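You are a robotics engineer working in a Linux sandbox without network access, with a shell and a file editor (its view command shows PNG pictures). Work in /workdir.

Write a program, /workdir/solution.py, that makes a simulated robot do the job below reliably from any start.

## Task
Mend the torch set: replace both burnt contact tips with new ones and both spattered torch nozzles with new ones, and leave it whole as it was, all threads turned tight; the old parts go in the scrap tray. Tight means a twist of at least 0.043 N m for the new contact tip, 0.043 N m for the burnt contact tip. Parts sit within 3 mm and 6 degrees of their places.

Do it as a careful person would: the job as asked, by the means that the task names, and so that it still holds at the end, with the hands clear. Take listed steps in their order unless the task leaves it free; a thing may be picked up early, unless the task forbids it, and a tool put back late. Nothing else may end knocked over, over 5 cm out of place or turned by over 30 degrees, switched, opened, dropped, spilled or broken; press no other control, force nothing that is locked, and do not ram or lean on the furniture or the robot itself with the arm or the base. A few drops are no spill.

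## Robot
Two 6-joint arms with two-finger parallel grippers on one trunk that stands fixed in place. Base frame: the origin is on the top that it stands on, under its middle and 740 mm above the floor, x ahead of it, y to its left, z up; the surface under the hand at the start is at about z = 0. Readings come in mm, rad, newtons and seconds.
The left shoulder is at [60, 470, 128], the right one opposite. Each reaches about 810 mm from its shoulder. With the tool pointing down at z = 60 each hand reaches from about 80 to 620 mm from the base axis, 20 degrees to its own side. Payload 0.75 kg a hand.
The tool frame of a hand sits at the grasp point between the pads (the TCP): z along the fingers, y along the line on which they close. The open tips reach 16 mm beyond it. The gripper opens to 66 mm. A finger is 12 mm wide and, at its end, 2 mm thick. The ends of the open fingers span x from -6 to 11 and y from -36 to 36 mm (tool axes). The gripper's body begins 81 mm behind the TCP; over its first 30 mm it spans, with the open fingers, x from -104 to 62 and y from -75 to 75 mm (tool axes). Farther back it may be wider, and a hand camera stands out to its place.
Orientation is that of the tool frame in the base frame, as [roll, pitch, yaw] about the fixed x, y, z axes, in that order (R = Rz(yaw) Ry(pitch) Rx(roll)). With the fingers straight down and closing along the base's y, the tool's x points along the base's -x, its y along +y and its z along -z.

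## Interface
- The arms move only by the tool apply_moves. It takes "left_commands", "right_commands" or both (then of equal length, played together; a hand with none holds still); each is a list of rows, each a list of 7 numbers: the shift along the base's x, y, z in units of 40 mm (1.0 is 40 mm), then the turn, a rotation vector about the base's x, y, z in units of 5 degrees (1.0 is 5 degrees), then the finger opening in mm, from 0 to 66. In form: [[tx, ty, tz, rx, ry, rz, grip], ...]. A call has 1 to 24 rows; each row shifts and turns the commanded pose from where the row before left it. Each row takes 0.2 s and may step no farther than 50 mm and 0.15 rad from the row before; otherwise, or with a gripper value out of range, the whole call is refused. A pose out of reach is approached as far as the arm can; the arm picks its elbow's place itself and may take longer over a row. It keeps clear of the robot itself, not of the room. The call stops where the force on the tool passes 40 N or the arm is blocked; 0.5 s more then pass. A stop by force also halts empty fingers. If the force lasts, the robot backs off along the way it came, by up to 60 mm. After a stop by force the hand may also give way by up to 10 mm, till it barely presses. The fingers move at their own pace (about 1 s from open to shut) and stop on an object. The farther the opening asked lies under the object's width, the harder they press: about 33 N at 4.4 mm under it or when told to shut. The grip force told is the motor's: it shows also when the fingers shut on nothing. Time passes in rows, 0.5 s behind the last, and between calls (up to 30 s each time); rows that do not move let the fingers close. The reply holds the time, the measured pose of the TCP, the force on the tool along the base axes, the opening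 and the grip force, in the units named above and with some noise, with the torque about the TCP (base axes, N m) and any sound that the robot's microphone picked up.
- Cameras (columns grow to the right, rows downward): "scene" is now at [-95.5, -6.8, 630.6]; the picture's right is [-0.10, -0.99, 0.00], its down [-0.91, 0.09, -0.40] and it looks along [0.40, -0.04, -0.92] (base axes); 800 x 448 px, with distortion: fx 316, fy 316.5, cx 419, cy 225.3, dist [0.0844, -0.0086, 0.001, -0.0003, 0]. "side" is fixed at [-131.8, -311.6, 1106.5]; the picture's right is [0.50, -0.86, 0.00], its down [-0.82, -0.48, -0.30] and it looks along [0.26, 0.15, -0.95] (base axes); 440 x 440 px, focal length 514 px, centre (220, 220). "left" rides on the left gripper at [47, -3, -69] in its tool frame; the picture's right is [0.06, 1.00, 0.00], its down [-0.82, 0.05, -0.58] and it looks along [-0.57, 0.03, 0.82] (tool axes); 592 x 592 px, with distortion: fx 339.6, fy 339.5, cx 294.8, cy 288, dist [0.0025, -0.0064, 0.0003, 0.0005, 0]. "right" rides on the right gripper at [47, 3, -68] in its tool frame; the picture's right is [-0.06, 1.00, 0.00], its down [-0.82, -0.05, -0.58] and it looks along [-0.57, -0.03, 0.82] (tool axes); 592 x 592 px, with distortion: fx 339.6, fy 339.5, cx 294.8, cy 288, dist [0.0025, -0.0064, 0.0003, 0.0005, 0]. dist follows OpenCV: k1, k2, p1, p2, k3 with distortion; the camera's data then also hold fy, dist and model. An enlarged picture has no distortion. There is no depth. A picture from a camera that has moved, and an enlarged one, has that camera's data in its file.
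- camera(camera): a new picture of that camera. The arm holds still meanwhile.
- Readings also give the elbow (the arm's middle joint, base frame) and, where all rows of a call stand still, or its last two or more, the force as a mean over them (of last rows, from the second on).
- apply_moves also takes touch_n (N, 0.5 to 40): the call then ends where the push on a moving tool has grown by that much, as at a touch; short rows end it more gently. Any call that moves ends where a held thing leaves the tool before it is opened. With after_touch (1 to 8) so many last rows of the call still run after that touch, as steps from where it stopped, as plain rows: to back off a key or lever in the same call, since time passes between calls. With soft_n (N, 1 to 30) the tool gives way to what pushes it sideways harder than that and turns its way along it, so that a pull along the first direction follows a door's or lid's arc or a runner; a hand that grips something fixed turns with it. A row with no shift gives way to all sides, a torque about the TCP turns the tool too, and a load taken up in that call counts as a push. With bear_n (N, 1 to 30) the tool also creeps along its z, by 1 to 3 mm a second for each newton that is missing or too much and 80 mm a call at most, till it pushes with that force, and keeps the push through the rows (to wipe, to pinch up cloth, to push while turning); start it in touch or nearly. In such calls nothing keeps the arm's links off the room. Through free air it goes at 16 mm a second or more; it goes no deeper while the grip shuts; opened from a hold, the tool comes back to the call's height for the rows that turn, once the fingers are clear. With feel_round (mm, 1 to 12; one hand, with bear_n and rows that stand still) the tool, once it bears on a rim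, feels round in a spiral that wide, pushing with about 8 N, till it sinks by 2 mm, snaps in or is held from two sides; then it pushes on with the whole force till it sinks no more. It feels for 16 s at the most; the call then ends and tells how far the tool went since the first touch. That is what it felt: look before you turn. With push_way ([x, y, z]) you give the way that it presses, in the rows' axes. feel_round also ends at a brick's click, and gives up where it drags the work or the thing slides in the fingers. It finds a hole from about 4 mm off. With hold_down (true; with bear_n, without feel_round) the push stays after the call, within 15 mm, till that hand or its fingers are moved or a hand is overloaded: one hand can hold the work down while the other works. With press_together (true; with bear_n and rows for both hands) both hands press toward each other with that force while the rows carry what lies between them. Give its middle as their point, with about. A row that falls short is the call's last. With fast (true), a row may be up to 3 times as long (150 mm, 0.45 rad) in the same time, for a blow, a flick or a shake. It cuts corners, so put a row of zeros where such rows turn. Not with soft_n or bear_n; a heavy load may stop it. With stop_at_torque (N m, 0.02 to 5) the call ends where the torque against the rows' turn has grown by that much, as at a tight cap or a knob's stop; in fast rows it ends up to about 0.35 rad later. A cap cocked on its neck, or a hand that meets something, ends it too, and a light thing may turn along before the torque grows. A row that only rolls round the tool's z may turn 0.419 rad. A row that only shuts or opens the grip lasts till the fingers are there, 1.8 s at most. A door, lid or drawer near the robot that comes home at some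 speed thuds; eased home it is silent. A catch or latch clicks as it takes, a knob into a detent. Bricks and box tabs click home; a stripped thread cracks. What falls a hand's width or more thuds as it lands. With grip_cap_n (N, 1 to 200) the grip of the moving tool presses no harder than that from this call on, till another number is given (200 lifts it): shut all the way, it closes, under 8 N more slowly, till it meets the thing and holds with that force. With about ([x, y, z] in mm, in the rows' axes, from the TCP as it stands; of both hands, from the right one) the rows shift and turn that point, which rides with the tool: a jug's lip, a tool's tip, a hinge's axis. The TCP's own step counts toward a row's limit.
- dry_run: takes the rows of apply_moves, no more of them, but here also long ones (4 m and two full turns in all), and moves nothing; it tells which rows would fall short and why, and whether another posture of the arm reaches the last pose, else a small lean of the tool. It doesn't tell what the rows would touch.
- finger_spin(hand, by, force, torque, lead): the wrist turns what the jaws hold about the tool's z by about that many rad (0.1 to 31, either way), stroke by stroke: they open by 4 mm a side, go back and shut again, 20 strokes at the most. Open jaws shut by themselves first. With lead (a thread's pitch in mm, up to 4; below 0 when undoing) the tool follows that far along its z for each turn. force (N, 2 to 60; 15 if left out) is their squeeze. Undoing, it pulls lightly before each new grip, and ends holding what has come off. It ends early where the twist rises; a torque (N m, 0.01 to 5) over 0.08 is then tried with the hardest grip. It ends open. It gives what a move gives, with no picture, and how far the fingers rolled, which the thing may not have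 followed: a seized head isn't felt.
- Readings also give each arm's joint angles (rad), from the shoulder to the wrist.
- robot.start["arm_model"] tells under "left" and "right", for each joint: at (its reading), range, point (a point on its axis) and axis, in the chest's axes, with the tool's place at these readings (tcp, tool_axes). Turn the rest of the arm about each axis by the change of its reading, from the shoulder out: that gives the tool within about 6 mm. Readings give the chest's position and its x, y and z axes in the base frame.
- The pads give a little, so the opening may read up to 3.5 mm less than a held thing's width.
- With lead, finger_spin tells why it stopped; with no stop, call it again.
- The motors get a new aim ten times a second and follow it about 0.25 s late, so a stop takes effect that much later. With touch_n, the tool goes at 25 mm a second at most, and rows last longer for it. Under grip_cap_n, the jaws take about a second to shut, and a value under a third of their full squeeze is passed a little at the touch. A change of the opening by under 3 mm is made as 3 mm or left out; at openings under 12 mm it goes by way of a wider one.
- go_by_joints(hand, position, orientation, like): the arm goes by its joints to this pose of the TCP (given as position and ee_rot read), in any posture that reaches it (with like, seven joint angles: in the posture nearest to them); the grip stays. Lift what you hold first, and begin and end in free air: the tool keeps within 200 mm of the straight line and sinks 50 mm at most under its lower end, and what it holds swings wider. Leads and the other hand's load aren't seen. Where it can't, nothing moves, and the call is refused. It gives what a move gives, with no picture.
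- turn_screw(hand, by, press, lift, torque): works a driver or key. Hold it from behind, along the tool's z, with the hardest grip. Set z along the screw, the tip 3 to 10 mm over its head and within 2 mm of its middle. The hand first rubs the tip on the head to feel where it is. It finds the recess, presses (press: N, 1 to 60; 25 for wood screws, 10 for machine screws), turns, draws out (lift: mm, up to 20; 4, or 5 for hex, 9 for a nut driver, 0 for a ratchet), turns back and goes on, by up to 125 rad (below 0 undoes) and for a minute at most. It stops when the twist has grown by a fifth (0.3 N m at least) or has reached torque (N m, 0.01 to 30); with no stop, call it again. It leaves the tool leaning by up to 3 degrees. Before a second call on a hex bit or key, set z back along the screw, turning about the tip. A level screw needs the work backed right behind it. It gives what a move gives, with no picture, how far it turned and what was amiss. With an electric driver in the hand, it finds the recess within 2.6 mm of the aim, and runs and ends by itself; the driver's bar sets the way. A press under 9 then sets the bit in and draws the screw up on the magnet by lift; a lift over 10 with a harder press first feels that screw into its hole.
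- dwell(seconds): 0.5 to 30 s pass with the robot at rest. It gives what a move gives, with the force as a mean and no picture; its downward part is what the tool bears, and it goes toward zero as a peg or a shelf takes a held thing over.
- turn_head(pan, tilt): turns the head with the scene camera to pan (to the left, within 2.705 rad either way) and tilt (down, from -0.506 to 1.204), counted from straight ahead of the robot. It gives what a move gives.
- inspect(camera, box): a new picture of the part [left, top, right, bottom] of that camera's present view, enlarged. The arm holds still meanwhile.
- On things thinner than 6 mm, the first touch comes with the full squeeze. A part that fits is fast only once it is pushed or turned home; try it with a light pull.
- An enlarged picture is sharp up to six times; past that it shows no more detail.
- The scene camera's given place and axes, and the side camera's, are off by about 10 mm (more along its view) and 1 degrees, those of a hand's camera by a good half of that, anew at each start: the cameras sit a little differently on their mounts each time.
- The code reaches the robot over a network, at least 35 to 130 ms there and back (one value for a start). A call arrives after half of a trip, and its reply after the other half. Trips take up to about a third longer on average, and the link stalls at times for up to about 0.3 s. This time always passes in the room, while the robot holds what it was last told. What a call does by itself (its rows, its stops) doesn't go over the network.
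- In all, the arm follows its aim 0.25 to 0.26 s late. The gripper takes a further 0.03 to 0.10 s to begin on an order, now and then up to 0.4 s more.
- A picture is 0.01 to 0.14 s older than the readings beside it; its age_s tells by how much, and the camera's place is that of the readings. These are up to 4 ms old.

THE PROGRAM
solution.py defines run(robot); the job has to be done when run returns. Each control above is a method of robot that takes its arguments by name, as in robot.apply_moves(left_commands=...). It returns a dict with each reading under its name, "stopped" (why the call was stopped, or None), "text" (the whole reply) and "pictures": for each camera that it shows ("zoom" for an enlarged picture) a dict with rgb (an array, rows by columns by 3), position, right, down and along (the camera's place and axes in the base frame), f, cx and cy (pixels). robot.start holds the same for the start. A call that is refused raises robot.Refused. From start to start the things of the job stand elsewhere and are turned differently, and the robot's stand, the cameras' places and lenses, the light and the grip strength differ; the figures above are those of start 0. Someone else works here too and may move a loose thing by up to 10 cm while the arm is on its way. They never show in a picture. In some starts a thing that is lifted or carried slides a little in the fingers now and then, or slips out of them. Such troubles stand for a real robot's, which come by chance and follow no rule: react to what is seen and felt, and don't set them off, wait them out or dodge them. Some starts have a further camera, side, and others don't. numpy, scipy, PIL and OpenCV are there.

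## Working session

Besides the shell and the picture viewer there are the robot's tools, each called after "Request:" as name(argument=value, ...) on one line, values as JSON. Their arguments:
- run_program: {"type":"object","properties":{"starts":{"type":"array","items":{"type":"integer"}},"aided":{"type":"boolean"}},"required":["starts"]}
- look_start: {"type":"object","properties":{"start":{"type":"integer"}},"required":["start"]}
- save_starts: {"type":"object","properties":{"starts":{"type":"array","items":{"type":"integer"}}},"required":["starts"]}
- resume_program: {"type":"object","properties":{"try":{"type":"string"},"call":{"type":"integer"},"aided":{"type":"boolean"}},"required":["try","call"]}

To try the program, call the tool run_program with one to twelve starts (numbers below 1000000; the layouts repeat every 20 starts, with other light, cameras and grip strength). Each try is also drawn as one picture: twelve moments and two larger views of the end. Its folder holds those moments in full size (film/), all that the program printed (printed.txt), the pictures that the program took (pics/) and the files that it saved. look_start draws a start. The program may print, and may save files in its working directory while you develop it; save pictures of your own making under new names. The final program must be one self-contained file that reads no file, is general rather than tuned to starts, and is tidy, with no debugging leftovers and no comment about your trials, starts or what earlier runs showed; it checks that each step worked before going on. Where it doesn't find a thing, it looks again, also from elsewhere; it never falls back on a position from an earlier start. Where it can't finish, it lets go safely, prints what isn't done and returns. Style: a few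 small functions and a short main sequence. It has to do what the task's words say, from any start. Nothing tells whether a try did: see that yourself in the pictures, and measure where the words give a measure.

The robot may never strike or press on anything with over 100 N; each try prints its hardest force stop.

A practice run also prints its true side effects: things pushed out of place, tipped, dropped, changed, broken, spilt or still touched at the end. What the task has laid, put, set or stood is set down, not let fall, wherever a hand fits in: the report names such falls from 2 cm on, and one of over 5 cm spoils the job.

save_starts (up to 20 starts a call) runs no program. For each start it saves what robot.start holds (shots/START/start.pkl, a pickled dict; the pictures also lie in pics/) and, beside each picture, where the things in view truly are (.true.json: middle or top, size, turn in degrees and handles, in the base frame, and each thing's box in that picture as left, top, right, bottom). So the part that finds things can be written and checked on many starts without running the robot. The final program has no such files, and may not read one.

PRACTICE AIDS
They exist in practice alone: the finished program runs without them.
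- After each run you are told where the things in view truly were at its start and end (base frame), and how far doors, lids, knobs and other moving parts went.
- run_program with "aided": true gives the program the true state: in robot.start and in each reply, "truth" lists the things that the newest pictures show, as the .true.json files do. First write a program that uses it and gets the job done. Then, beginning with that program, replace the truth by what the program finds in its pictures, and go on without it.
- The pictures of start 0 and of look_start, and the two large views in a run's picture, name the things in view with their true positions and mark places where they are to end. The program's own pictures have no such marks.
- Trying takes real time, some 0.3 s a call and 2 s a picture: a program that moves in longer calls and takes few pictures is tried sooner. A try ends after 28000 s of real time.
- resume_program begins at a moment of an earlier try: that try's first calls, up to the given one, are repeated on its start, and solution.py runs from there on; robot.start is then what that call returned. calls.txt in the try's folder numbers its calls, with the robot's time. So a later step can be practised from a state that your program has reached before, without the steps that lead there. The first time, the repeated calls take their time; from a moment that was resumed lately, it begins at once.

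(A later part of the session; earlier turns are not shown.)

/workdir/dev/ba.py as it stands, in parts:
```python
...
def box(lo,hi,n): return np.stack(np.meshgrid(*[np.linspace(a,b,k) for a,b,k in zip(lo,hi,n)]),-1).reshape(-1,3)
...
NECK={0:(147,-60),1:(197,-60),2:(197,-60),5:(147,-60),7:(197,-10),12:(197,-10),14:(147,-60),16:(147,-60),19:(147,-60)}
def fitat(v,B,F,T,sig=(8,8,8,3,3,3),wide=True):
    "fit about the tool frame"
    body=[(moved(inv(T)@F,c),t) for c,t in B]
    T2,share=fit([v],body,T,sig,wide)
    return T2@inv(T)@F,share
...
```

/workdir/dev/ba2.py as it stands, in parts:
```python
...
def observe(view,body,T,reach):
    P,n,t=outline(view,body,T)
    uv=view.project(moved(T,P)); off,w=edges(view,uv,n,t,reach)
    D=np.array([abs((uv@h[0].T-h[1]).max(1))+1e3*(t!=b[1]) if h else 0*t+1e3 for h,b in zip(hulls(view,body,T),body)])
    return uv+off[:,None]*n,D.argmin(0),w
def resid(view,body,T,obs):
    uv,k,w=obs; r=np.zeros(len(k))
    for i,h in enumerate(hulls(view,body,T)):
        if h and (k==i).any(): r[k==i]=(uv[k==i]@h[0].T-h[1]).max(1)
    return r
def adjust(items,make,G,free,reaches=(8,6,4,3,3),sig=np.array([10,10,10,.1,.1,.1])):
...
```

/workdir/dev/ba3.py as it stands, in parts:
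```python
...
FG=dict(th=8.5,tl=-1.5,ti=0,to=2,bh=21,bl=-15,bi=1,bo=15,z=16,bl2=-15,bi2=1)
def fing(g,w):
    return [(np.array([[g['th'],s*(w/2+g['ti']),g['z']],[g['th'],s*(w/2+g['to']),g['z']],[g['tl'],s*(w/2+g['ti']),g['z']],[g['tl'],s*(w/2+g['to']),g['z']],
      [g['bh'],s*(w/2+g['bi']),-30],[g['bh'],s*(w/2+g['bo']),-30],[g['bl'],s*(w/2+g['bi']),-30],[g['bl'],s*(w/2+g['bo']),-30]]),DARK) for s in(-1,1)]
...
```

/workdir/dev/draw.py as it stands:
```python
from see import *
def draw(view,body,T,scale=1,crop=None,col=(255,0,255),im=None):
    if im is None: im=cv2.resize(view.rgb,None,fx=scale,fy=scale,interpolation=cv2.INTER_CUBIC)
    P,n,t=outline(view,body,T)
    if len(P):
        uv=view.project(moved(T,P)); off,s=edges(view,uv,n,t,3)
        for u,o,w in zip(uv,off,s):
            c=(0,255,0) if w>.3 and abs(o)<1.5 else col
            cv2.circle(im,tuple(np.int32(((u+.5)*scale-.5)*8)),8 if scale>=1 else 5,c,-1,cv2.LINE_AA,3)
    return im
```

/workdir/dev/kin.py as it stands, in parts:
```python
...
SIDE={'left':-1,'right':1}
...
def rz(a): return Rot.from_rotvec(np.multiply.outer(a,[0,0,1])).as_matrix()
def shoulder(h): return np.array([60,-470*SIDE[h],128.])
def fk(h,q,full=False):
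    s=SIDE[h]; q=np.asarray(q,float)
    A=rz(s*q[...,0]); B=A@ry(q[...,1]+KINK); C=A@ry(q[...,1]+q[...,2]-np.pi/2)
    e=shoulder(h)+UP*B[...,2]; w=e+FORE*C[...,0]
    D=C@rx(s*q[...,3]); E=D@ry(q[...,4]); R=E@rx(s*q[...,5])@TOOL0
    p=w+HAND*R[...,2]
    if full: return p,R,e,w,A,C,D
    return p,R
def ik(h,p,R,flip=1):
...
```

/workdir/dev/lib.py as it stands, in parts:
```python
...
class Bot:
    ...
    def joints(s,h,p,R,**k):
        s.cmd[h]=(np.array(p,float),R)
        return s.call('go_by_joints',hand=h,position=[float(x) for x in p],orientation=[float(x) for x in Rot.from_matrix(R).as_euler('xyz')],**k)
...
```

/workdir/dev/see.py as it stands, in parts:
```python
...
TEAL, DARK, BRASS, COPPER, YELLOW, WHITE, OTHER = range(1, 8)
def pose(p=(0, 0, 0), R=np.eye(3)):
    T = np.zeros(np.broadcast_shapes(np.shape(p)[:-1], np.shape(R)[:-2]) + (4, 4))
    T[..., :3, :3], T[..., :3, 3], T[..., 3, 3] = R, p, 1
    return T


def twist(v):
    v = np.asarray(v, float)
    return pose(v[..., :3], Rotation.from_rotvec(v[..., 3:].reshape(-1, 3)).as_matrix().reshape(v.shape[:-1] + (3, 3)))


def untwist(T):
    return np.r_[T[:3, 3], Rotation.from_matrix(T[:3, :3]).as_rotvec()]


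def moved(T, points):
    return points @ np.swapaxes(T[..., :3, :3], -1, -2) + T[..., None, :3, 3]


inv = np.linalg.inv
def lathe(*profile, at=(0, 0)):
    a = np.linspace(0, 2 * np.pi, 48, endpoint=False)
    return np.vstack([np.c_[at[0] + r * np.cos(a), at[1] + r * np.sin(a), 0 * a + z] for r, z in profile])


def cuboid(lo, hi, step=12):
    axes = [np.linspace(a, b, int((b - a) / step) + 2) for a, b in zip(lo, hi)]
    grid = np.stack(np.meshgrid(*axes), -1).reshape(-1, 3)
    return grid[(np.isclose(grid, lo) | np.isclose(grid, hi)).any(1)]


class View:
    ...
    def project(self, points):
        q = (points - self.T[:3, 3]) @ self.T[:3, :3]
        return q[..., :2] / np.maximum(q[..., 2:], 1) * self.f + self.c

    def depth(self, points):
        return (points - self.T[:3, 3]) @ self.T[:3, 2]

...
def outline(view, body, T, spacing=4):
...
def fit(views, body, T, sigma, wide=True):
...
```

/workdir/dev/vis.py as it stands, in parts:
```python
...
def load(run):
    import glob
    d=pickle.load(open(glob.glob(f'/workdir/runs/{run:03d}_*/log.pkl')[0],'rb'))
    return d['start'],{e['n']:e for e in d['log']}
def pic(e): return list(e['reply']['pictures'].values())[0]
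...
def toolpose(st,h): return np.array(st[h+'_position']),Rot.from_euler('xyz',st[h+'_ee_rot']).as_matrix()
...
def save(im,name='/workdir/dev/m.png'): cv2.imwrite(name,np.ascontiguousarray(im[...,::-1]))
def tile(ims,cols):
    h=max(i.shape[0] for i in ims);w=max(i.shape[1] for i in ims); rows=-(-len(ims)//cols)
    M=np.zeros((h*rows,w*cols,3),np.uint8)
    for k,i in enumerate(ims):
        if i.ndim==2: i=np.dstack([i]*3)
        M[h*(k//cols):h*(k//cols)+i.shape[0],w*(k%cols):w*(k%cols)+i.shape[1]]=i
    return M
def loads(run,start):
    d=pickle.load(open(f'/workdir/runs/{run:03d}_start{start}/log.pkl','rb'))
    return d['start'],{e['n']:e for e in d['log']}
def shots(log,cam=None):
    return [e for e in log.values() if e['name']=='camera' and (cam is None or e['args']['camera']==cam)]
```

View /workdir/dev/m.png

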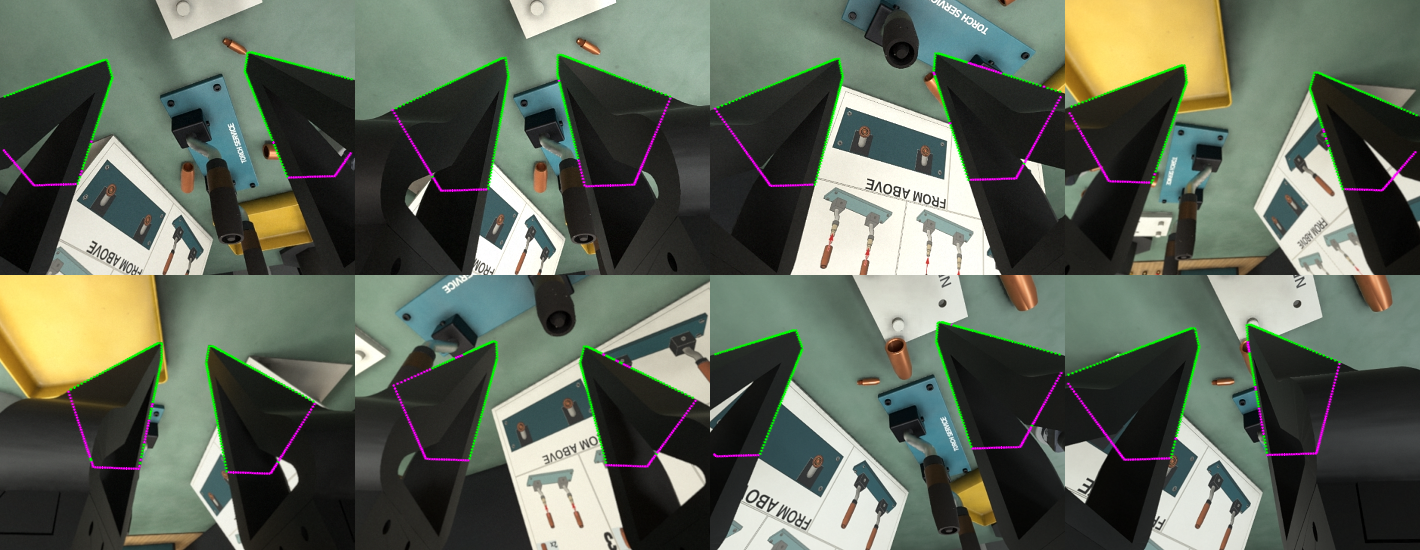

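```bash
cd /workdir/dev; cat > t6.py <<'E'
from ba3 import *
FG.update(tl=-1.23,ti=-.61,to=1.03,bh=18.54,bl=-17.54,bi=4.07,bo=20.12)
for s,h in((7,'left'),(7,'right'),(1,'left')):
    st,L=loads(11,s)
    for e in shots(L,h):
        v=View(pic(e)); T=pose(*toolpose(e['state'],h)); w=e['state'][h+'_width']
        M=inv(T)@v.T; out=[]
        T2,sh=fit([v],fing(FG,w),T,(6,6,6,.6,.6,.6))
        for k in(0,1):
            B=fing(FG,w)[k:k+1]; T3,sh=fit([v],B,T2,(1,1,1,.1,.1,.1),False); out.append(v.project(moved(T3,B[0][0][:1]))[0].round(1))
        print(s,h,e['n'],w,M[:3,3].round(1),np.degrees(untwist(M)[3:]).round(1),*out,joints(e['state'],h).round(1) if 0 else '')
E
python3 t6.py
```

```text
7 left 38 65.9 [ 48.2  -3.2 -68.6] [-28.  -26.3  83.8] [127.3 212.5] [407.1 227.1] 
7 left 40 23.7 [ 48.2  -3.3 -68.8] [-28.1 -26.3  83.7] [218.7 217.2] [319.4 222.7] 
7 left 44 44.7 [ 47.8  -2.5 -68.4] [-28.1 -26.4  83.7] [173.6 214.7] [363.1 224.8] 
7 left 46 44.7 [ 48.   -3.3 -68.4] [-28.  -26.4  83.8] [173.7 214.8] [363.1 224.8] 
7 left 48 44.7 [ 47.   -3.9 -68.5] [-28.  -26.5  83.8] [173.6 214.8] [363.2 224.8] 
7 left 50 44.7 [ 46.   -2.9 -68.5] [-28.  -26.6  83.8] [173.7 214.8] [363.2 224.8] 
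7 left 52 44.7 [ 47.3  -1.4 -68.8] [-28.1 -26.5  83.7] [173.7 214.8] [363.1 224.8] 
7 left 55 44.7 [ 46.4  -2.4 -69.3] [-28.2 -26.5  83.7] [173.7 214.8] [363.2 224.8] 
7 left 57 44.7 [ 46.9  -1.8 -69.1] [-28.2 -26.4  83.6] [173.7 214.8] [363.1 224.8] 
7 left 59 44.7 [ 46.8  -1.7 -69.5] [-28.2 -26.4  83.6] [173.7 215.1] [363.1 224.9] 
7 left 61 44.7 [ 47.1  -1.8 -69.2] [-28.1 -26.5  83.5] [167.6 227.2] [367.  237.7] 
7 left 63 44.7 [ 46.8  -2.3 -70.1] [-28.  -26.6  83.7] [173.7 215.2] [363.1 224.9] 
7 left 65 44.7 [ 46.2  -2.9 -69.2] [-28.1 -26.5  83.6] [173.7 214.9] [363.1 224.8] 
7 right 7 65.9 [ 47.1   2.9 -68. ] [-26.9 -28.7  90.3] [182.6 258.8] [415.1 244.2] 
7 right 9 24.1 [ 47.3   2.8 -68.1] [-27.  -28.7  90.2] [254.7 254.9] [339.8 248.9] 
7 right 13 45.1 [ 47.3   3.7 -67.9] [-27.1 -28.6  90.4] [218.5 256.8] [377.4 246.5] 
7 right 15 45.1 [ 47.2   2.7 -68. ] [-26.9 -28.7  90.2] [218.5 256.8] [377.4 246.5] 
7 right 17 45.1 [ 47.1   3.  -68.2] [-26.8 -28.6  90.1] [218.4 256.8] [377.4 246.5] 
7 right 19 45.1 [ 46.9   2.7 -68. ] [-26.8 -28.5  90.2] [218.6 256.8] [377.4 246.4] 
7 right 21 45.1 [ 47.    2.7 -68. ] [-27.  -28.5  90.4] [218.6 256.8] [377.5 246.6] 
7 right 24 45.1 [ 46.5   2.7 -67.8] [-26.8 -28.4  90.3] [218.5 256.8] [377.4 246.5] 
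7 right 26 45.1 [ 46.9   2.8 -68.3] [-26.9 -28.4  90.2] [218.4 256.7] [377.4 246.4] 
7 right 28 45.1 [ 46.7   2.3 -68.6] [-26.9 -28.4  90.2] [213.1 276.2] [385.7 267. ] 
7 right 30 45.1 [ 46.6   2.9 -68.6] [-26.7 -28.4  90.2] [210.2 286.6] [390.2 279. ] 
7 right 32 45.1 [ 46.6   2.7 -68.7] [-26.9 -28.4  90.3] [218.6 256.7] [377.5 246.5] 
7 right 34 45.1 [ 46.6   2.6 -68.3] [-26.8 -28.6  90.3] [218.5 256.8] [377.4 246.5] 
1 left 38 66.1 [ 45.4  -3.2 -67.9] [-28.1 -26.5  83.7] [190.9 235.4] [402.5 248.9] 
1 left 40 23.6 [ 45.7  -3.3 -67.8] [-28.1 -26.4  83.5] [260.  239.9] [335.8 245.3] 
1 left 44 44.6 [ 45.5  -4.4 -67.2] [-28.1 -26.5  83.5] [226.  237.5] [368.9 247. ] 
1 left 46 44.6 [ 45.2  -2.7 -67.9] [-28.1 -26.5  83.6] [225.9 237.6] [368.9 247. ] 
1 left 48 44.6 [ 46.2  -1.8 -68. ] [-28.2 -26.4  83.5] [226.  237.5] [368.8 247. ] 
1 left 50 44.6 [ 47.6  -2.2 -68. ] [-28.1 -26.4  83.5] [225.9 237.6] [368.8 246.9] 
1 left 52 44.6 [ 46.8  -3.8 -68. ] [-28.1 -26.5  83.5] [226.  237.5] [368.8 246.9] 
1 left 55 44.6 [ 47.3  -2.8 -67.4] [-28.  -26.3  83.5] [226.  237.5] [368.9 247. ] 
1 left 57 44.6 [ 47.3  -3.6 -67. ] [-28.  -26.5  83.5] [225.9 237.5] [368.9 246.9] 
1 left 59 44.6 [ 47.   -3.1 -66.8] [-28.  -26.5  83.5] [226.  237.5] [368.8 246.9] 
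1 left 61 44.6 [ 46.7  -3.6 -67.1] [-27.7 -26.5  83.6] [215.5 265.1] [375.1 270.3] 
1 left 63 44.6 [ 47.   -2.2 -66.6] [-28.  -26.6  83.5] [225.9 237.3] [368.8 246.4] 
1 left 65 44.6 [ 47.4  -2.  -67.3] [-28.1 -26.5  83.5] [225.9 237.5] [368.8 246.9] 
```

```bash
cd /workdir/dev; cat > ba4.py <<'E'
from ba3 import *
def adjust2(items,make,G,free,reaches,sig):
    "items: [[(view,arg)...], T0, v]"
    G=dict(G)
    for reach in reaches:
        H=np.eye(len(free))/9.; g=np.zeros(len(free)); keep=[]; allr=[]
        for views,T0,x in items:
            A=np.eye(6); C=0; a=x/sig
            for v,arg in views:
                T=T0@twist(x); B=make(G,arg); obs=observe(v,B,T,reach); r=resid(v,B,T,obs)
                Jp=np.array([(resid(v,B,T0@twist(x+d),obs)-r)*100 for d in np.diag(sig)/100]).T
                Js=np.array([(resid(v,make({**G,k:G[k]+.02},arg),T,obs)-r)/.02 for k in free]).T
                w=obs[2]/(1+(r/(reach*.4))**2)**2
                A=A+Jp.T*w@Jp; C=C+Jp.T*w@Js; a=a+Jp.T*w@r; H+=Js.T*w@Js; g+=Js.T*w@r; allr.append(r[obs[2]>.5])
            H-=C.T@np.linalg.solve(A,C); g-=C.T@np.linalg.solve(A,a); keep.append((A,C,a))
        ds=-np.linalg.solve(H,g)
        for it,(A,C,a) in zip(items,keep): it[2]=it[2]-np.linalg.solve(A,a+C@ds)*sig
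        for k,d in zip(free,ds): G[k]+=d
    print('med',np.median(abs(np.concatenate(allr))).round(3),{k:(round(float(G[k]),2),round(float(s),2)) for k,s in zip(free,np.sqrt(np.diag(np.linalg.inv(H))))})
    return G
if __name__=='__main__':
    FG.update(tl=-1.23,ti=-.61,to=1.03,bh=18.54,bl=-17.54,bi=4.07,bo=20.12)
    items=[]
    for s in (1,2,5,7,12,14,16,19):
        st,L=loads(11,s)
        for h in('right','left'):
            es=[shots(L,h)[k] for k in (0,1,2,5)]; views=[]
            M=inv(pose(*toolpose(es[0]['state'],h)))@View(pic(es[0])).T
            for e in es:
                v=View(pic(e)); v.T=M; views.append((v,e['state'][h+'_width']))
            T2,sh=fit([views[0][0]],fing(FG,views[0][1]),np.eye(4),(7,7,7,.6,.6,.6)); items.append([views,np.eye(4),untwist(T2)])
    G1=adjust2(items,fing,FG,['tl','ti','to','bh','bl','bi','bo'],(14,10,8,6,4,3,3,3),np.array([7,7,7,.01,.01,.01]))
    X=np.array([it[2] for it in items])*[1,1,1,57.3,57.3,57.3]; print(X.mean(0),X.std(0))
    for views,T0,x in items:
        T=twist(x); print(X[0][:0],x[:3].round(1),np.degrees(x[3:]).round(1),*[untwist(inv(T)@fit([v],fing(G1,w),np.eye(4),(7,7,7,.6,.6,.6))[0])[:3].round(1) for v,w in views])
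E
time python3 ba4.py
```

```text
med 0.133 {'tl': (-1.44, 0.03), 'ti': (-0.09, 0.01), 'to': (1.59, 0.05), 'bh': (17.27, 0.09), 'bl': (-18.65, 0.1), 'bi': (4.66, 0.02), 'bo': (22.19, 0.05)}
[ 0.04  0.23  0.32  0.02 -0.28 -0.05] [5.89 4.06 5.38 0.34 0.49 0.46]
[] [-2.1 -0.1  4.3] [-0.1 -0.2 -0. ] [ 0. -0.  0.] [ 0.1 -0.  -0.3] [ 0. -0. -0.] [-0. -0.  0.]
[] [-11.7   0.5  10.2] [-0.4 -0.8  0.5] [-0.1  0.1  0.1] [ 0.3 -0.  -0.6] [ 0.1  0.  -0.1] [ 0.1  0.  -0.1]
[] [ 7.7  5.2 -3.5] [-0.1  0.3 -0.9] [-0. -0.  0.] [-0.1  0.   0.2] [ 0. -0. -0.] [ 0.  -0.  -0.1]
[] [-9.1  3.2  6.2] [ 0.1 -0.2  0. ] [-0.1  0.1  0.1] [ 0.3 -0.  -0.8] [ 0.1  0.  -0.2] [ 0.1  0.  -0.2]
[] [ 2.9 -2.3 -2.6] [ 0.  -0.6 -0.7] [ 0.  0. -0.] [ 0.1 -0.  -0.1] [-0.1  0.   0.3] [ 0.  -0.  -0.1]
[] [1.4 3.4 8.7] [0.6 0.3 0.7] [ 0.   0.  -0.1] [ 0.  -0.  -0.1] [-0.  0.  0.] [-0.   0.   0.1]
[] [-7.7  0.8 -0.1] [ 0.2 -1.4 -0.4] [ 0. -0. -0.] [ 0.1 -0.  -0.2] [ 0. -0.  0.] [-0.  -0.   0.1]
[] [  6.8  -7.  -10. ] [ 0.4 -0.6  0.1] [ 0.  0. -0.] [ 0.   0.  -0.1] [-0.  0.  0.] [-0.   0.   0.1]
[] [ 0.9 -8.9  4.4] [-0.5  0.  -0.2] [ 0. -0. -0.] [-0.2 -0.1  0.4] [ 0.1 -0.  -0.1] [ 0.  -0.  -0.1]
[] [ 1.9  3.  -6.8] [ 0.2 -0.5 -0.3] [ 0.  0. -0.] [ 0.3 -0.  -0.7] [ 0.  0. -0.] [-0.  0.  0.]
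[] [1.7 5.6 0.5] [ 0.2 -0.4  0.1] [ 0.  -0.  -0.1] [ 0.  -0.  -0.1] [-0.1 -0.   0.2] [-0.1 -0.   0.2]
[] [ 0.5 -3.   0.5] [ 0.6 -0.1  0.5] [ 0.1  0.  -0.1] [-0.  0. -0.] [-0.1  0.   0.1] [-0.1  0.   0.2]
[] [-3.3 -2.3 -0.8] [-0.6 -0.4 -0.6] [ 0.1 -0.  -0.2] [ 0.3  0.  -0.6] [-0.1 -0.   0.2] [-0.1 -0.   0.2]
[] [11.2  1.  -1.1] [0.  0.6 0.3] [ 0.1  0.  -0.2] [ 0.2 -0.  -0.6] [-0.1  0.   0.3] [-0.2  0.   0.3]
[] [-2.1 -0.5  1.6] [-0.2  0.1 -0.4] [-0.1 -0.   0.2] [-0.1 -0.   0.3] [ 0.1 -0.  -0.2] [ 0.1 -0.  -0.2]
[] [ 1.5  5.1 -6.4] [-0.3 -0.7  0.4] [-0.   0.1  0.1] [-0.1  0.   0.2] [ 0.1  0.  -0.1] [ 0.1  0.  -0.1]
real	0m10.866s
user	0m10.437s
sys	0m0.741s
```

```bash
cd /workdir/dev; cat > ba5.py <<'E'
from ba4 import *
import ba
FG.update(tl=-1.45,ti=-.1,to=1.6,bh=17.3,bl=-18.6,bi=4.65,bo=22.2)
def cover(w,m=1.5):
    return [np.array([[x,s*(w/2+y),z] for z,xs,ys in((16+m,(-1.5-m,8.5+m),(-m,1.6+m)),(-56,(-28-m,23+m),(7-m,34+m))) for x in xs for y in ys]) for s in(-1,1)]
def mount(e,h):
    v=View(pic(e)); v.T=inv(pose(*toolpose(e['state'],h)))@v.T
    T,sh=fit([v],fing(FG,e['state'][h+'_width']),np.eye(4),(7,7,7,.6,.6,.6)); return inv(T)@v.T
def hview(e,h,M):
    T=pose(*toolpose(e['state'],h)); v=View(pic(e),cover=[moved(T,c) for c in cover(e['state'][h+'_width'])]); v.T=T@M; return v,T
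G=dict(x0=-38.85,x1=48.7,py=128.7,pz=11,z0=0,bx0=2.5,bx1=47.3,by=19.4,bz=39.9,rr=11.4,r0=94.3,r1=105,sr=8.85,s1=122.8,ar=6.7,a1=141,nr=12.4,nc=150,nt=10.2)
def fixture(g,dress=(1,1)):
    B=ba.fixture(g,dress); B[0]=(box([g['x0'],-g['py'],g['z0']],[g['x1'],g['py'],g['pz']],(8,22,2)),TEAL); return B
if __name__=='__main__':
    from kin import *
    items=[]; B=fixture(G); rec=[]
    for s in (1,2,5,7,12,14,16,19):
        st,L=loads(11,s); F=pose([*NECK[s],0])
        for h in('right','left'):
            M=mount(shots(L,h)[0],h)
            for e in shots(L,h)[2:]:
                v,T=hview(e,h,M); F2,sh=fitat(v,B,F,T)
                rec.append((s,h,e['n'],T,F@inv(F2)@T,sh,len(outline(v,B,F2)[0])))
                if sh>.6 and e['n']%4<2: items.append([v,F2,(1,1)])
    pickle.dump(rec,open('rec.pkl','wb')); print(len(items),np.percentile([r[5] for r in rec],[0,2,5,20,50]))
    G1=adjust(items,fixture,G,['x0','x1','py','pz','z0','bx0','bx1','by','bz','rr','r0','nc','nt','nr'],(4,3,3,3))
E
time python3 ba5.py; cat > t7.py <<'E'
from vis import *
from see import *
from kin import *
rec=pickle.load(open('rec.pkl','rb'))
for s,h,n,T,T2,sh,k in rec:
    if s in(2,12):
        qs=[ik(h,T[:3,3],T[:3,:3],f) for f in(1,-1)]; f=1 if abs(qs[0][3])<2.5 and (n not in(32,34) and n<62 or 0) else -1
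        q=ik(h,T[:3,3],T[:3,:3],f); q2=ik(h,T2[:3,3],T2[:3,:3],f)
        print(s,h[0],n,q.round(1),'dq',((q2-q)*1000).round(0),'dp',(T2[:3,3]-T[:3,3]).round(1),'dr',np.degrees(untwist(T2@inv(T))[3:]).round(1),round(sh,2),k)
E
python3 t7.py
```

```text
92 [0.74 0.8  0.82 0.86 0.9 ]
med 0.22 {'x0': (-38.95, 0.06), 'x1': (48.7, 0.06), 'py': (128.83, 0.03), 'pz': (11.15, 0.13), 'z0': (0.09, 0.95), 'bx0': (2.51, 0.06), 'bx1': (47.35, 0.05), 'by': (19.41, 0.02), 'bz': (39.37, 0.12), 'rr': (11.61, 0.03), 'r0': (94.41, 0.13), 'nc': (149.82, 0.21), 'nt': (10.15, 0.03), 'nr': (12.37, 0.01)}
2 r 13 [ 1.2  0.   1.6 -0.   1.5  0.7] dq [  6.  -0.  -1. -17.  -4. -14.] dp [1.5 0.4 0.2] dr [-0.1 -1.   1.2] 0.95 241
2 r 15 [ 1.2  0.   1.6 -0.   1.5 -0.4] dq [ -0.  -3.   1.  -9.  -3. -24.] dp [ 1.7 -0.5  0.7] dr [ 0.1 -0.5  1.4] 0.9 416
2 r 17 [ 1.2  0.   1.6 -0.   1.5 -1.6] dq [ -1.   6. -10.  -6.  10. -26.] dp [ 1.9 -0.2  0.8] dr [-0.5 -0.2  1.4] 0.88 363
2 r 19 [ 1.2  0.   1.6  0.   1.5 -3. ] dq [  5.  10. -17. -16.  19. -20.] dp [1.8 0.2 1.4] dr [-1.  -0.6  1.4] 0.97 225
2 r 21 [ 1.2  0.   1.6 -0.   1.5  1.5] dq [  8.   2.  -5. -22.   4. -14.] dp [ 1.5 -0.2  0.8] dr [-0.5 -1.1  1.3] 0.92 258
2 r 24 [1.2 0.1 1.6 0.2 0.8 2.8] dq [  6.   5. -12. -24.  14. -10.] dp [-0.1  0.2  0.3] dr [-0.8 -1.5  1.1] 0.94 323
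2 r 26 [1.  0.1 1.7 1.2 0.9 1.7] dq [  7.   4. -15. -33.   7.   2.] dp [-1.9  0.8 -0.4] dr [-0.6 -1.7  1.1] 0.97 205
2 r 28 [ 0.7 -0.2  2.1  1.3  1.3  1.4] dq [  9.   1.  -7. -24.   1.  -9.] dp [-2.2 -0.  -2.1] dr [-0.6 -1.5  1.1] 0.92 300
2 r 30 [ 0.5 -0.2  2.3  1.6  1.5  1.1] dq [ 11.  -1.  -9. -21.  -7.  -6.] dp [-3.   1.6 -1.4] dr [-0.6 -1.5  0.8] 0.87 294
2 r 32 [ 1.4 -0.5  2.4  1.9 -0.4  1.3] dq [  4.   7. -12.  12.  -2. -41.] dp [-1.1  2.9  2.1] dr [-0.9 -1.2  0.8] 0.93 234
2 r 34 [ 1.3 -0.4  2.   2.8 -0.9  0.5] dq [  5.   8. -15. -13.  -9. -20.] dp [0.9 2.2 3. ] dr [-0.7 -1.3  1.1] 0.94 311
2 l 44 [ 1.3  0.4  1.  -0.   1.7  0.7] dq [  64.    9.   -6. -112.  -72.    2.] dp [ -3.7 -18.2  -1.2] dr [-2.1 -7.2 -3.1] 0.92 343
2 l 46 [ 1.3  0.4  1.   0.   1.7 -0.3] dq [  61.   11.  -10. -108.  -66.   -3.] dp [ -3.6 -17.8  -0.9] dr [-2.  -6.9 -3.2] 0.92 380
2 l 48 [ 1.3  0.4  1.   0.   1.7 -1.5] dq [  60.   20.  -25. -106.  -51.   -5.] dp [ -3.1 -17.9  -0.7] dr [-1.5 -6.7 -3.2] 0.9 375
2 l 50 [ 1.3  0.4  1.  -0.   1.7 -2.9] dq [  65.   20.  -25. -116.  -49.   -1.] dp [ -3.9 -17.8  -0.5] dr [-1.3 -7.2 -3.2] 0.94 247
2 l 52 [1.3 0.4 1.  0.  1.7 1.6] dq [  65.    7.   -3. -117.  -71.    2.] dp [ -3.8 -17.3  -1.1] dr [-1.9 -7.4 -3.1] 0.92 345
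2 l 55 [1.3 0.5 0.9 0.1 1.  2.9] dq [  64.   18.  -23. -142.  -57.   10.] dp [-13.1 -16.6   3.6] dr [-1.6 -8.3 -2.4] 0.92 314
2 l 57 [1.1 0.5 1.2 1.  0.9 1.9] dq [  51.   12.   -5. -109.  -83.   -9.] dp [ -9.5 -12.  -12.3] dr [ 0.2 -7.4  0.1] 0.89 210
2 l 59 [0.9 0.1 1.8 1.3 1.  1.5] dq [  79.   -9.    7. -124. -113.   -0.] dp [-14.8  -8.9 -18.4] dr [ 3.1 -8.3 -0.7] 0.93 245
2 l 61 [0.9 0.1 2.  1.7 1.2 1.1] dq [  76.  -15.   16.  -93. -117.  -34.] dp [-24.1  -9.7 -24.8] dr [ 4.7 -7.2 -1. ] 0.96 189
2 l 63 [ 1.5 -0.1  2.   1.8 -0.5  1.5] dq [  78.   24.  -25.  -92. -113.  -34.] dp [-15.4  -7.2   9.6] dr [ 2.5 -8.4 -0.8] 0.95 226
2 l 65 [ 1.4 -0.   1.7  2.8 -0.9  0.6] dq [  75.   25.  -28. -138.  -98.   14.] dp [-10.3   1.5  -0.6] dr [ 5.7 -6.9 -1.9] 0.94 314
12 r 13 [ 1.2  0.2  1.4 -0.   1.6  0.7] dq [-25.  -4.  -5.  25.  30. -23.] dp [ 2.6 -6.6  3.4] dr [-0.6  1.8 -0.1] 0.91 238
12 r 15 [ 1.2  0.2  1.4 -0.   1.6 -0.3] dq [-29.  -5.  -5.  31.  33. -30.] dp [ 3.  -7.5  3.7] dr [-0.6  2.2  0.1] 0.88 389
12 r 17 [ 1.2  0.2  1.4 -0.   1.6 -1.6] dq [-32.   2. -14.  34.  45. -33.] dp [ 3.5 -7.5  3.8] dr [-1.   2.5  0.1] 0.81 355
12 r 19 [ 1.2  0.2  1.4 -0.   1.6 -3. ] dq [-26.   7. -20.  26.  50. -30.] dp [ 3.3 -6.9  3.7] dr [-1.4  2.2  0.2] 0.97 221
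12 r 21 [1.2 0.2 1.4 0.  1.6 1.6] dq [-22.  -2.  -9.  19.  36. -23.] dp [ 2.9 -6.9  3.6] dr [-1.   1.6  0.1] 0.92 279
12 r 24 [1.3 0.2 1.4 0.2 0.9 2.9] dq [-24.  -0. -14.  38.  48. -29.] dp [ 4.7 -6.4  1.2] dr [-1.2  1.6  0.4] 0.91 306
12 r 26 [1.1 0.2 1.5 1.1 0.9 1.8] dq [-22.   6. -28.  14.  61.   4.] dp [ 2.7 -3.7  8.4] dr [0.3 1.4 1.6] 0.96 196
12 r 28 [ 0.8 -0.1  2.   1.3  1.1  1.4] dq [-27.   7. -17.  17.  55.  -6.] dp [ 3.  -4.1  8.2] dr [1.3 1.2 1.2] 0.96 198
12 r 30 [ 0.7 -0.1  2.2  1.7  1.3  1.1] dq [-24.   8. -19.  13.  51.   1.] dp [ 4.6 -4.2 10.3] dr [2.1 0.6 0.9] 0.92 161
12 r 32 [ 1.4 -0.4  2.2  1.8 -0.5  1.5] dq [-38.  -2. -13.  64.  64. -53.] dp [3.2 2.9 3.5] dr [0.9 1.9 1.3] 0.92 291
12 r 34 [ 1.4 -0.2  1.9  2.8 -0.9  0.5] dq [-34.   2. -18.  51.  33. -44.] dp [7.  5.6 8.3] dr [2.4 0.9 0.3] 0.93 283
12 l 44 [ 1.2  0.2  1.3 -0.   1.6  0.7] dq [ 21.  -5.  12. -24. -43. -62.] dp [-2.  -6.7 -1.4] dr [-1.5 -1.9 -4.8] 0.95 261
12 l 46 [ 1.2  0.2  1.3  0.   1.6 -0.3] dq [ 18.  -7.  13. -19. -40. -69.] dp [-2.1 -5.8 -1. ] dr [-1.5 -1.6 -5. ] 0.92 422
12 l 48 [ 1.2  0.2  1.3 -0.   1.6 -1.5] dq [ 17.   3.  -1. -16. -24. -69.] dp [-2.3 -6.1 -1.1] dr [-0.8 -1.2 -4.9] 0.89 429
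12 l 50 [ 1.2  0.2  1.3  0.   1.6 -2.9] dq [ 22.   7.  -7. -26. -17. -67.] dp [-2.3 -6.3 -0.8] dr [-0.4 -1.7 -5.1] 0.94 241
12 l 52 [ 1.2  0.2  1.3 -0.   1.6  1.6] dq [ 24.  -4.   9. -29. -36. -60.] dp [-2.9 -6.5 -0.9] dr [-1.1 -2.1 -4.8] 0.9 329
12 l 55 [1.3 0.3 1.2 0.2 0.9 2.9] dq [ 23.   2.   0. -44. -29. -53.] dp [-4.8 -5.7  1.5] dr [-0.6 -4.7 -3.4] 0.88 323
12 l 57 [1.1 0.3 1.4 1.1 0.9 1.8] dq [ 20.  -4.   5. -35. -43. -62.] dp [-2.7 -3.6 -2.5] dr [-1.1 -5.6 -1. ] 1.0 207
12 l 59 [ 0.8 -0.1  1.9  1.3  1.1  1.4] dq [ 25. -14.  12. -31. -54. -63.] dp [-3.  -2.3 -5.2] dr [-0.4 -5.6 -0.5] 0.94 287
12 l 61 [ 0.7 -0.1  2.1  1.7  1.3  1.1] dq [ 27. -14.   9. -21. -59. -69.] dp [-5.3 -4.4 -6.9] dr [ 0.3 -5.3  0.7] 0.88 246
12 l 63 [ 1.5 -0.3  2.2  1.8 -0.5  1.5] dq [ 33.   6.  -8.  -3. -64. -90.] dp [-3.   0.9  0.6] dr [ 3.7 -5.1 -0.4] 0.95 237
12 l 65 [ 1.4 -0.2  1.8  2.8 -0.9  0.5] dq [ 28.   8. -11. -37. -55. -55.] dp [-4.9  3.5 -2.7] dr [ 4.3 -3.2 -3.2] 0.93 333
real	0m28.104s
user	0m27.211s
sys	0m1.107s
```

```bash
cd /workdir/dev; cat > t8.py <<'E'
from vis import *
from see import *
from kin import *
rec=pickle.load(open('rec.pkl','rb'))
D={}
for s in (1,2,5,7,12,14,16,19):
    st,L=loads(11,s)
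    for s2,h,n,T,T2,sh,k in rec:
        if s2==s:
            qr=joints(L[n]['state'],h); q=ik(h,T[:3,3],T[:3,:3],np.sign(qr[4])); D.setdefault((s,h),[]).append((q,T2,T))
def grav(h,q):
    p,R,e,w,A,C,Dm=fk(h,q,True); s=SIDE[h]; S=shoulder(h)
    masses=[(0.8,S*.3+e*.7),(0.32,e*.6+w*.4),(0.41,e*.1+w*.9),(0.12,w+R[:,2]*45),(0.6,p-R[:,2]*95-R[:,0]*24)]
    axes=[(S,A[:,1],0),(e,A[:,1],1),(w,s*C[:,0],2),(w,Dm[:,1],3),(w,s*R[:,2],4)]
    return np.array([0]+[sum(np.cross(c-o,[0,0,-9.81*m])@a for m,c in masses[k:])/1000 for o,a,k in axes])
def res(h,data,o,flex,shift,tool=np.zeros(6)):
    out=[]
    for q,T2,T in data:
        P=pose(*fk(h,q+o+flex*grav(h,q)))@twist(tool); P[:3,3]+=shift
        out.append(np.r_[T2[:3,3]-P[:3,3],np.degrees(untwist(T2@inv(P))[3:])])
    return np.array(out)
W=np.array([1,1,1,2.5,2.5,2.5])
for name in('off','off+shift','off+shift+tool','off+shift+flex'):
    R=[];X=[]
    for (s,h),data in D.items():
        def parts(x): return x[:6],(x[9:15] if 'flex' in name else 0),(x[6:9] if 'shift' in name else 0),(np.r_[x[15:18],x[18:21]] if 'tool' in name else np.zeros(6))
        sg=np.r_[[.06]*6,[5]*3,[.004,.004,.008,.03,.03,.03],[3]*3,[.03]*3]
        x=least_squares(lambda x:np.r_[(res(h,data,*parts(x*sg))*W).ravel(),x],np.zeros(21)).x*sg
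        R.append(res(h,data,*parts(x))); X.append(x)
    R=np.vstack(R); print(name,R.std(0),abs(R).max(0)); X=np.array(X)
    print('   o',X[:,:6].mean(0)*1e3,X[:,:6].std(0)*1e3,'shift',X[:,6:9].mean(0),X[:,6:9].std(0),'\n   flex',X[:,9:15].mean(0)*1e3,X[:,9:15].std(0)*1e3,'tool',X[:,15:].mean(0),X[:,15:].std(0))
print(np.c_[X[:,:6]*1e3,X[:,6:9],X[:,9:15]*1e3].round(0))
E
time python3 t8.py
```

```text
off [1.04 0.59 0.7  0.5  0.39 0.37] [6.81 2.02 2.35 1.3  1.33 1.68]
   o [-2.17 -0.27 -1.38 -0.77  4.44 -4.03] [20.04  7.11  5.83 37.1  29.93 29.94] shift [0. 0. 0.] [0. 0. 0.] 
   flex [0. 0. 0. 0. 0. 0.] [0. 0. 0. 0. 0. 0.] tool [0. 0. 0. 0. 0. 0.] [0. 0. 0. 0. 0. 0.]
off+shift [0.53 0.51 0.7  0.35 0.3  0.13] [3.63 2.19 2.34 0.84 1.   0.39]
   o [-1.44  1.06  1.42 -0.94  3.09 -4.16] [10.05  6.    5.08 36.73 28.44 31.18] shift [ 0.22 -0.18  1.79] [5.93 1.7  0.75] 
   flex [0. 0. 0. 0. 0. 0.] [0. 0. 0. 0. 0. 0.] tool [0. 0. 0. 0. 0. 0.] [0. 0. 0. 0. 0. 0.]
off+shift+tool [0.48 0.39 0.51 0.13 0.15 0.11] [3.99 1.59 1.64 0.56 1.1  0.36]
   o [ 0.3  -1.08  0.95 -0.02  4.33 -2.24] [10.36  6.    4.83 36.83 28.39 24.84] shift [ 1.25 -0.12  0.86] [5.84 1.68 1.03] 
   flex [ 0. -0.  0.  0. -0.  0.] [0. 0. 0. 0. 0. 0.] tool [ 0.2   0.01  0.39  0.   -0.01  0.  ] [0.12 0.1  0.51 0.   0.   0.01]
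off+shift+flex [0.52 0.47 0.64 0.35 0.3  0.13] [3.23 1.93 1.69 0.81 1.02 0.39]
   o [-1.53  2.2   9.65 -0.67  3.11 -4.39] [10.15  5.34  9.54 36.82 28.52 31.16] shift [ 0.2  -0.22  1.9 ] [5.87 1.74 0.66] 
   flex [-0.   -0.17 -2.28  1.04  0.4  -0.13] [0.   0.26 2.24 3.15 3.59 0.4 ] tool [0. 0. 0. 0. 0. 0.] [0. 0. 0. 0. 0. 0.]
[[  -2.   -7.   28.    2.    5.  -22.    4.    1.    3.   -0.   -0.   -3.    1.    4.   -0.]
 [  -6.   10.    6.   11.   41.  -20.    5.    1.    2.   -0.   -0.   -2.   -5.    3.    0.]
 [   4.    2.    3.  -16.    3.  -18.    0.    1.    1.   -0.   -0.   -1.    5.    0.   -0.]
 [  29.    8.  -14. -110.  -68.  -33.  -16.   -5.    2.    0.    1.    2.    3.  -10.   -1.]
 [   3.    6.   -1.  -23.    8.   35.   -1.    1.    2.    0.   -1.    0.    3.    2.    0.]
 [  -7.   -1.   16.   16.   45.   -6.   10.    2.    2.   -0.   -0.   -4.    1.   -4.   -0.]
 [ -10.    2.    8.   19.   17.  -15.    3.   -0.    3.    0.   -0.   -1.   -1.    4.   -0.]
 [  -9.   -8.   21.   41.  -10.  -15.   -0.    2.    1.    0.   -0.   -6.    5.    3.   -1.]
 [  -7.   -3.   15.   25.   38.   -6.    7.   -1.    1.   -0.   -0.   -5.    4.    0.   -1.]
 [   5.    5.    2.  -24.  -33.  -81.   -7.   -1.    2.    0.   -0.   -0.   -1.    0.    0.]
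 [ -14.   -0.   10.   40.  -13.  -14.   -3.   -1.    1.   -0.   -0.   -4.    4.    2.   -0.]
 [   3.    3.   22.  -11.    7.    2.    1.   -1.    1.   -0.   -0.   -6.   -0.    2.    0.]
 [   2.    2.    7.  -13.    5.   18.    0.    1.    2.   -0.   -0.   -2.    4.    4.   -0.]
 [  -4.    4.    9.   15.  -26.   36.   -5.    1.    2.    0.    0.   -2.   -2.   -3.    0.]
 [ -16.   -1.   11.   47.    1.   58.    1.   -2.    2.   -0.   -0.   -2.    0.   -1.   -0.]
 [   4.   12.   10.  -31.   29.   10.    4.   -2.    3.    0.   -0.   -1.   -5.    1.    1.]]
real	0m37.160s
user	0m36.883s
sys	0m0.115s
```

```bash
cd /workdir/dev; cat > ba6.py <<'E'
from ba5 import *
import json
TG=dict(p=3.2,pl=2.3,t=3.8,sl=8,c=26,n=3,r=5,ch=.4)
def tip(g,arg=None):
    return [(lathe((g['p'],-16),(g['t'],-16+g['pl']),(g['t'],-16+g['sl'])),COPPER),(lathe((g['r']-g['ch'],-16+g['sl']),(g['r'],-16+g['sl']+.5),(g['r'],-16+g['c']),(g['n'],16)),COPPER)]
NG=dict(r=12.5,c=44,n=10,m=11.3)
def noz(g,arg=None): return [(lathe((12,-30),(g['r'],-29.5),(g['r'],-30+g['c']),(g['m'],22),(g['n'],30)),COPPER)]
def lying(c,yaw,tilt=90): return pose(c,Rotation.from_euler('xz',[tilt,yaw],degrees=True).as_matrix())
if __name__=='__main__':
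    st,L=load(10); ims=[]
    for n,mk,g,c,yaw,free in((12,tip,TG,(232,-341,5),101,['p','pl','t','sl','c','n','ch']),(16,noz,NG,(220,-262,13),-6,['c','n','m'])):
        v=View(pic(L[n])); res=[fit([v],mk(g),lying(c,yaw+a),(8,8,8,6,6,.01)) for a in(0,180)]; print([r[1] for r in res])
        T=max(res,key=lambda r:r[1])[0]; it=[[v,T,None]]
        g=adjust(it,mk,g,free,(10,8,6,4,3,3)); ims.append(draw(v,mk(g),it[0][1])[180:420])
    save(tile(ims,2))
E
python3 ba6.py; python3 - <<'E'
import json,glob
for s in(12,16):
  for f in glob.glob(f'/workdir/shots/{s}/pics/*scene.true.json'):
    print([ (t['name'],t.get('centre',t.get('top')),t['size'],t['yaw']) for t in json.load(open(f))['things'] if 'tip' not in t['name'] and 'nozzle' not in t['name']])
E
sed -i 's/^for name in.*/for name in("off+shift+tool",):/; s/X\[:,15:\].mean(0),X\[:,15:\].std(0)/X[:,15:].mean(0)*[1,1,1,1e3,1e3,1e3],X[:,15:].std(0)*[1,1,1,1e3,1e3,1e3]/; $d' t8.py; python3 t8.py
```

```text
[np.float64(0.12558139534883722), np.float64(0.12727272727272726)]
med 0.448 {'p': (3.2, 3.0), 'pl': (2.3, 3.0), 't': (3.8, 3.0), 'sl': (8.0, 3.0), 'c': (28.48, 0.23), 'n': (3.97, 0.09), 'ch': (0.4, 3.0)}
[np.float64(0.9740740740740741), np.float64(0.620817843866171)]
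med 0.135 {'c': (43.68, 0.41), 'n': (10.04, 0.07), 'm': (11.29, 0.05)}
[('scrap tray', [134.0, 229.0, 4.0], [184.0, 184.0], -64.0), ('torch neck leaflet', [423.0, -50.0, 133.0], [420.0, 193.0, 265.0], -84.0), ('scrap tray', [134.0, 229.0, 15.0], [190.0, 190.0, 30.0], -64.0)]
[('scrap tray', [25.0, 247.0, 4.0], [184.0, 184.0], -85.0), ('torch neck leaflet', [394.0, -161.0, 133.0], [420.0, 193.0, 265.0], -75.0), ('tripod work light', [99.0, 856.0, -40.0], [536.0, 529.0, 1412.0], 90.0)]
off+shift+tool [0.48 0.39 0.51 0.13 0.15 0.11] [3.99 1.59 1.64 0.56 1.1  0.36]
   o [ 0.3  -1.08  0.95 -0.02  4.33 -2.24] [10.36  6.    4.83 36.83 28.39 24.84] shift [ 1.25 -0.12  0.86] [5.84 1.68 1.03] 
   flex [ 0. -0.  0.  0. -0.  0.] [0. 0. 0. 0. 0. 0.] tool [ 0.2   0.01  0.39  0.3  -7.68  1.8 ] [0.12 0.1  0.51 3.78 1.21 5.97]
```

View /workdir/dev/m.png

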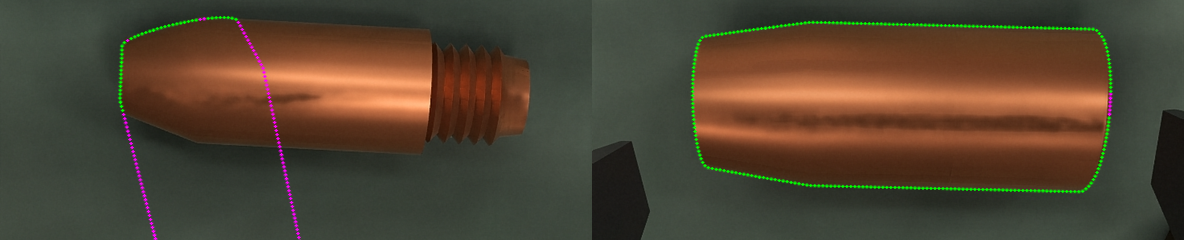

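```bash
cd /workdir/dev; sed -i 's/(232,-341,5),101/(232,-341,5),11/' ba6.py; python3 ba6.py; cp m.png m1.png
cat > t9.py <<'E'
from ba6 import *
from kin import *
rec=pickle.load(open('rec.pkl','rb'))
ims=[]
def wire(v,im,cloud,col,sc=1):
    c=cloud[v.depth(cloud)>10]
    if len(c)>2:
        h=cv2.convexHull(np.int32(v.project(c)*sc)); cv2.polylines(im,[h],True,col,1,cv2.LINE_AA)
def rod(a,b,r):
    a,b=np.array(a,float),np.array(b,float); z=(b-a)/np.linalg.norm(b-a); x=np.cross([0,1,0],z); x/=np.linalg.norm(x)
    return moved(pose(a,np.c_[x,np.cross(z,x),z]),lathe((r,0),(r,np.linalg.norm(b-a))))
for s,h,ns in((12,'right',(28,30)),(12,'left',(59,61)),(16,'left',(59,)),(12,'right',(32,))):
    st,L=loads(11,s); M=mount(shots(L,h)[0],h)
    for r in rec:
        if r[0]==s and r[2] in ns:
            v=View(pic(L[r[2]])); v.T=r[4]@M; im=v.rgb.copy()
            wire(v,im,lathe((45,0),(45,40)),(255,0,0)); wire(v,im,lathe((35,40),(35,85)),(255,255,0)); wire(v,im,rod((0,0,85),(-110,0,500),20),(255,0,255))
            c,yaw={12:((423,-50,0),-84),16:((394,-161,0),-75)}[s]
            wire(v,im,moved(pose(c,rz(np.radians(yaw))),np.array([[x,y,z] for x in np.linspace(-210,210,20) for y,z in((-96,0),(96,0),(0,265))])),(0,255,255))
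            c,yaw={12:((134,229,0),-64),16:((25,247,0),-85)}[s]
            wire(v,im,moved(pose(c,rz(np.radians(yaw))),cuboid([-95,-95,0],[95,95,30])),(0,0,255))
            ims.append(cv2.resize(im[:420],None,fx=.8,fy=.8,interpolation=cv2.INTER_AREA))
save(tile(ims,3))
E
python3 t9.py
```

```text
[np.float64(0.8414634146341463), np.float64(0.6209677419354839)]
med 0.136 {'p': (2.91, 0.05), 'pl': (3.24, 0.34), 't': (3.68, 0.03), 'sl': (7.99, 0.06), 'c': (26.05, 0.09), 'n': (2.98, 0.04), 'ch': (0.05, 0.08)}
[np.float64(0.9740740740740741), np.float64(0.620817843866171)]
med 0.135 {'c': (43.68, 0.41), 'n': (10.04, 0.07), 'm': (11.29, 0.05)}
```

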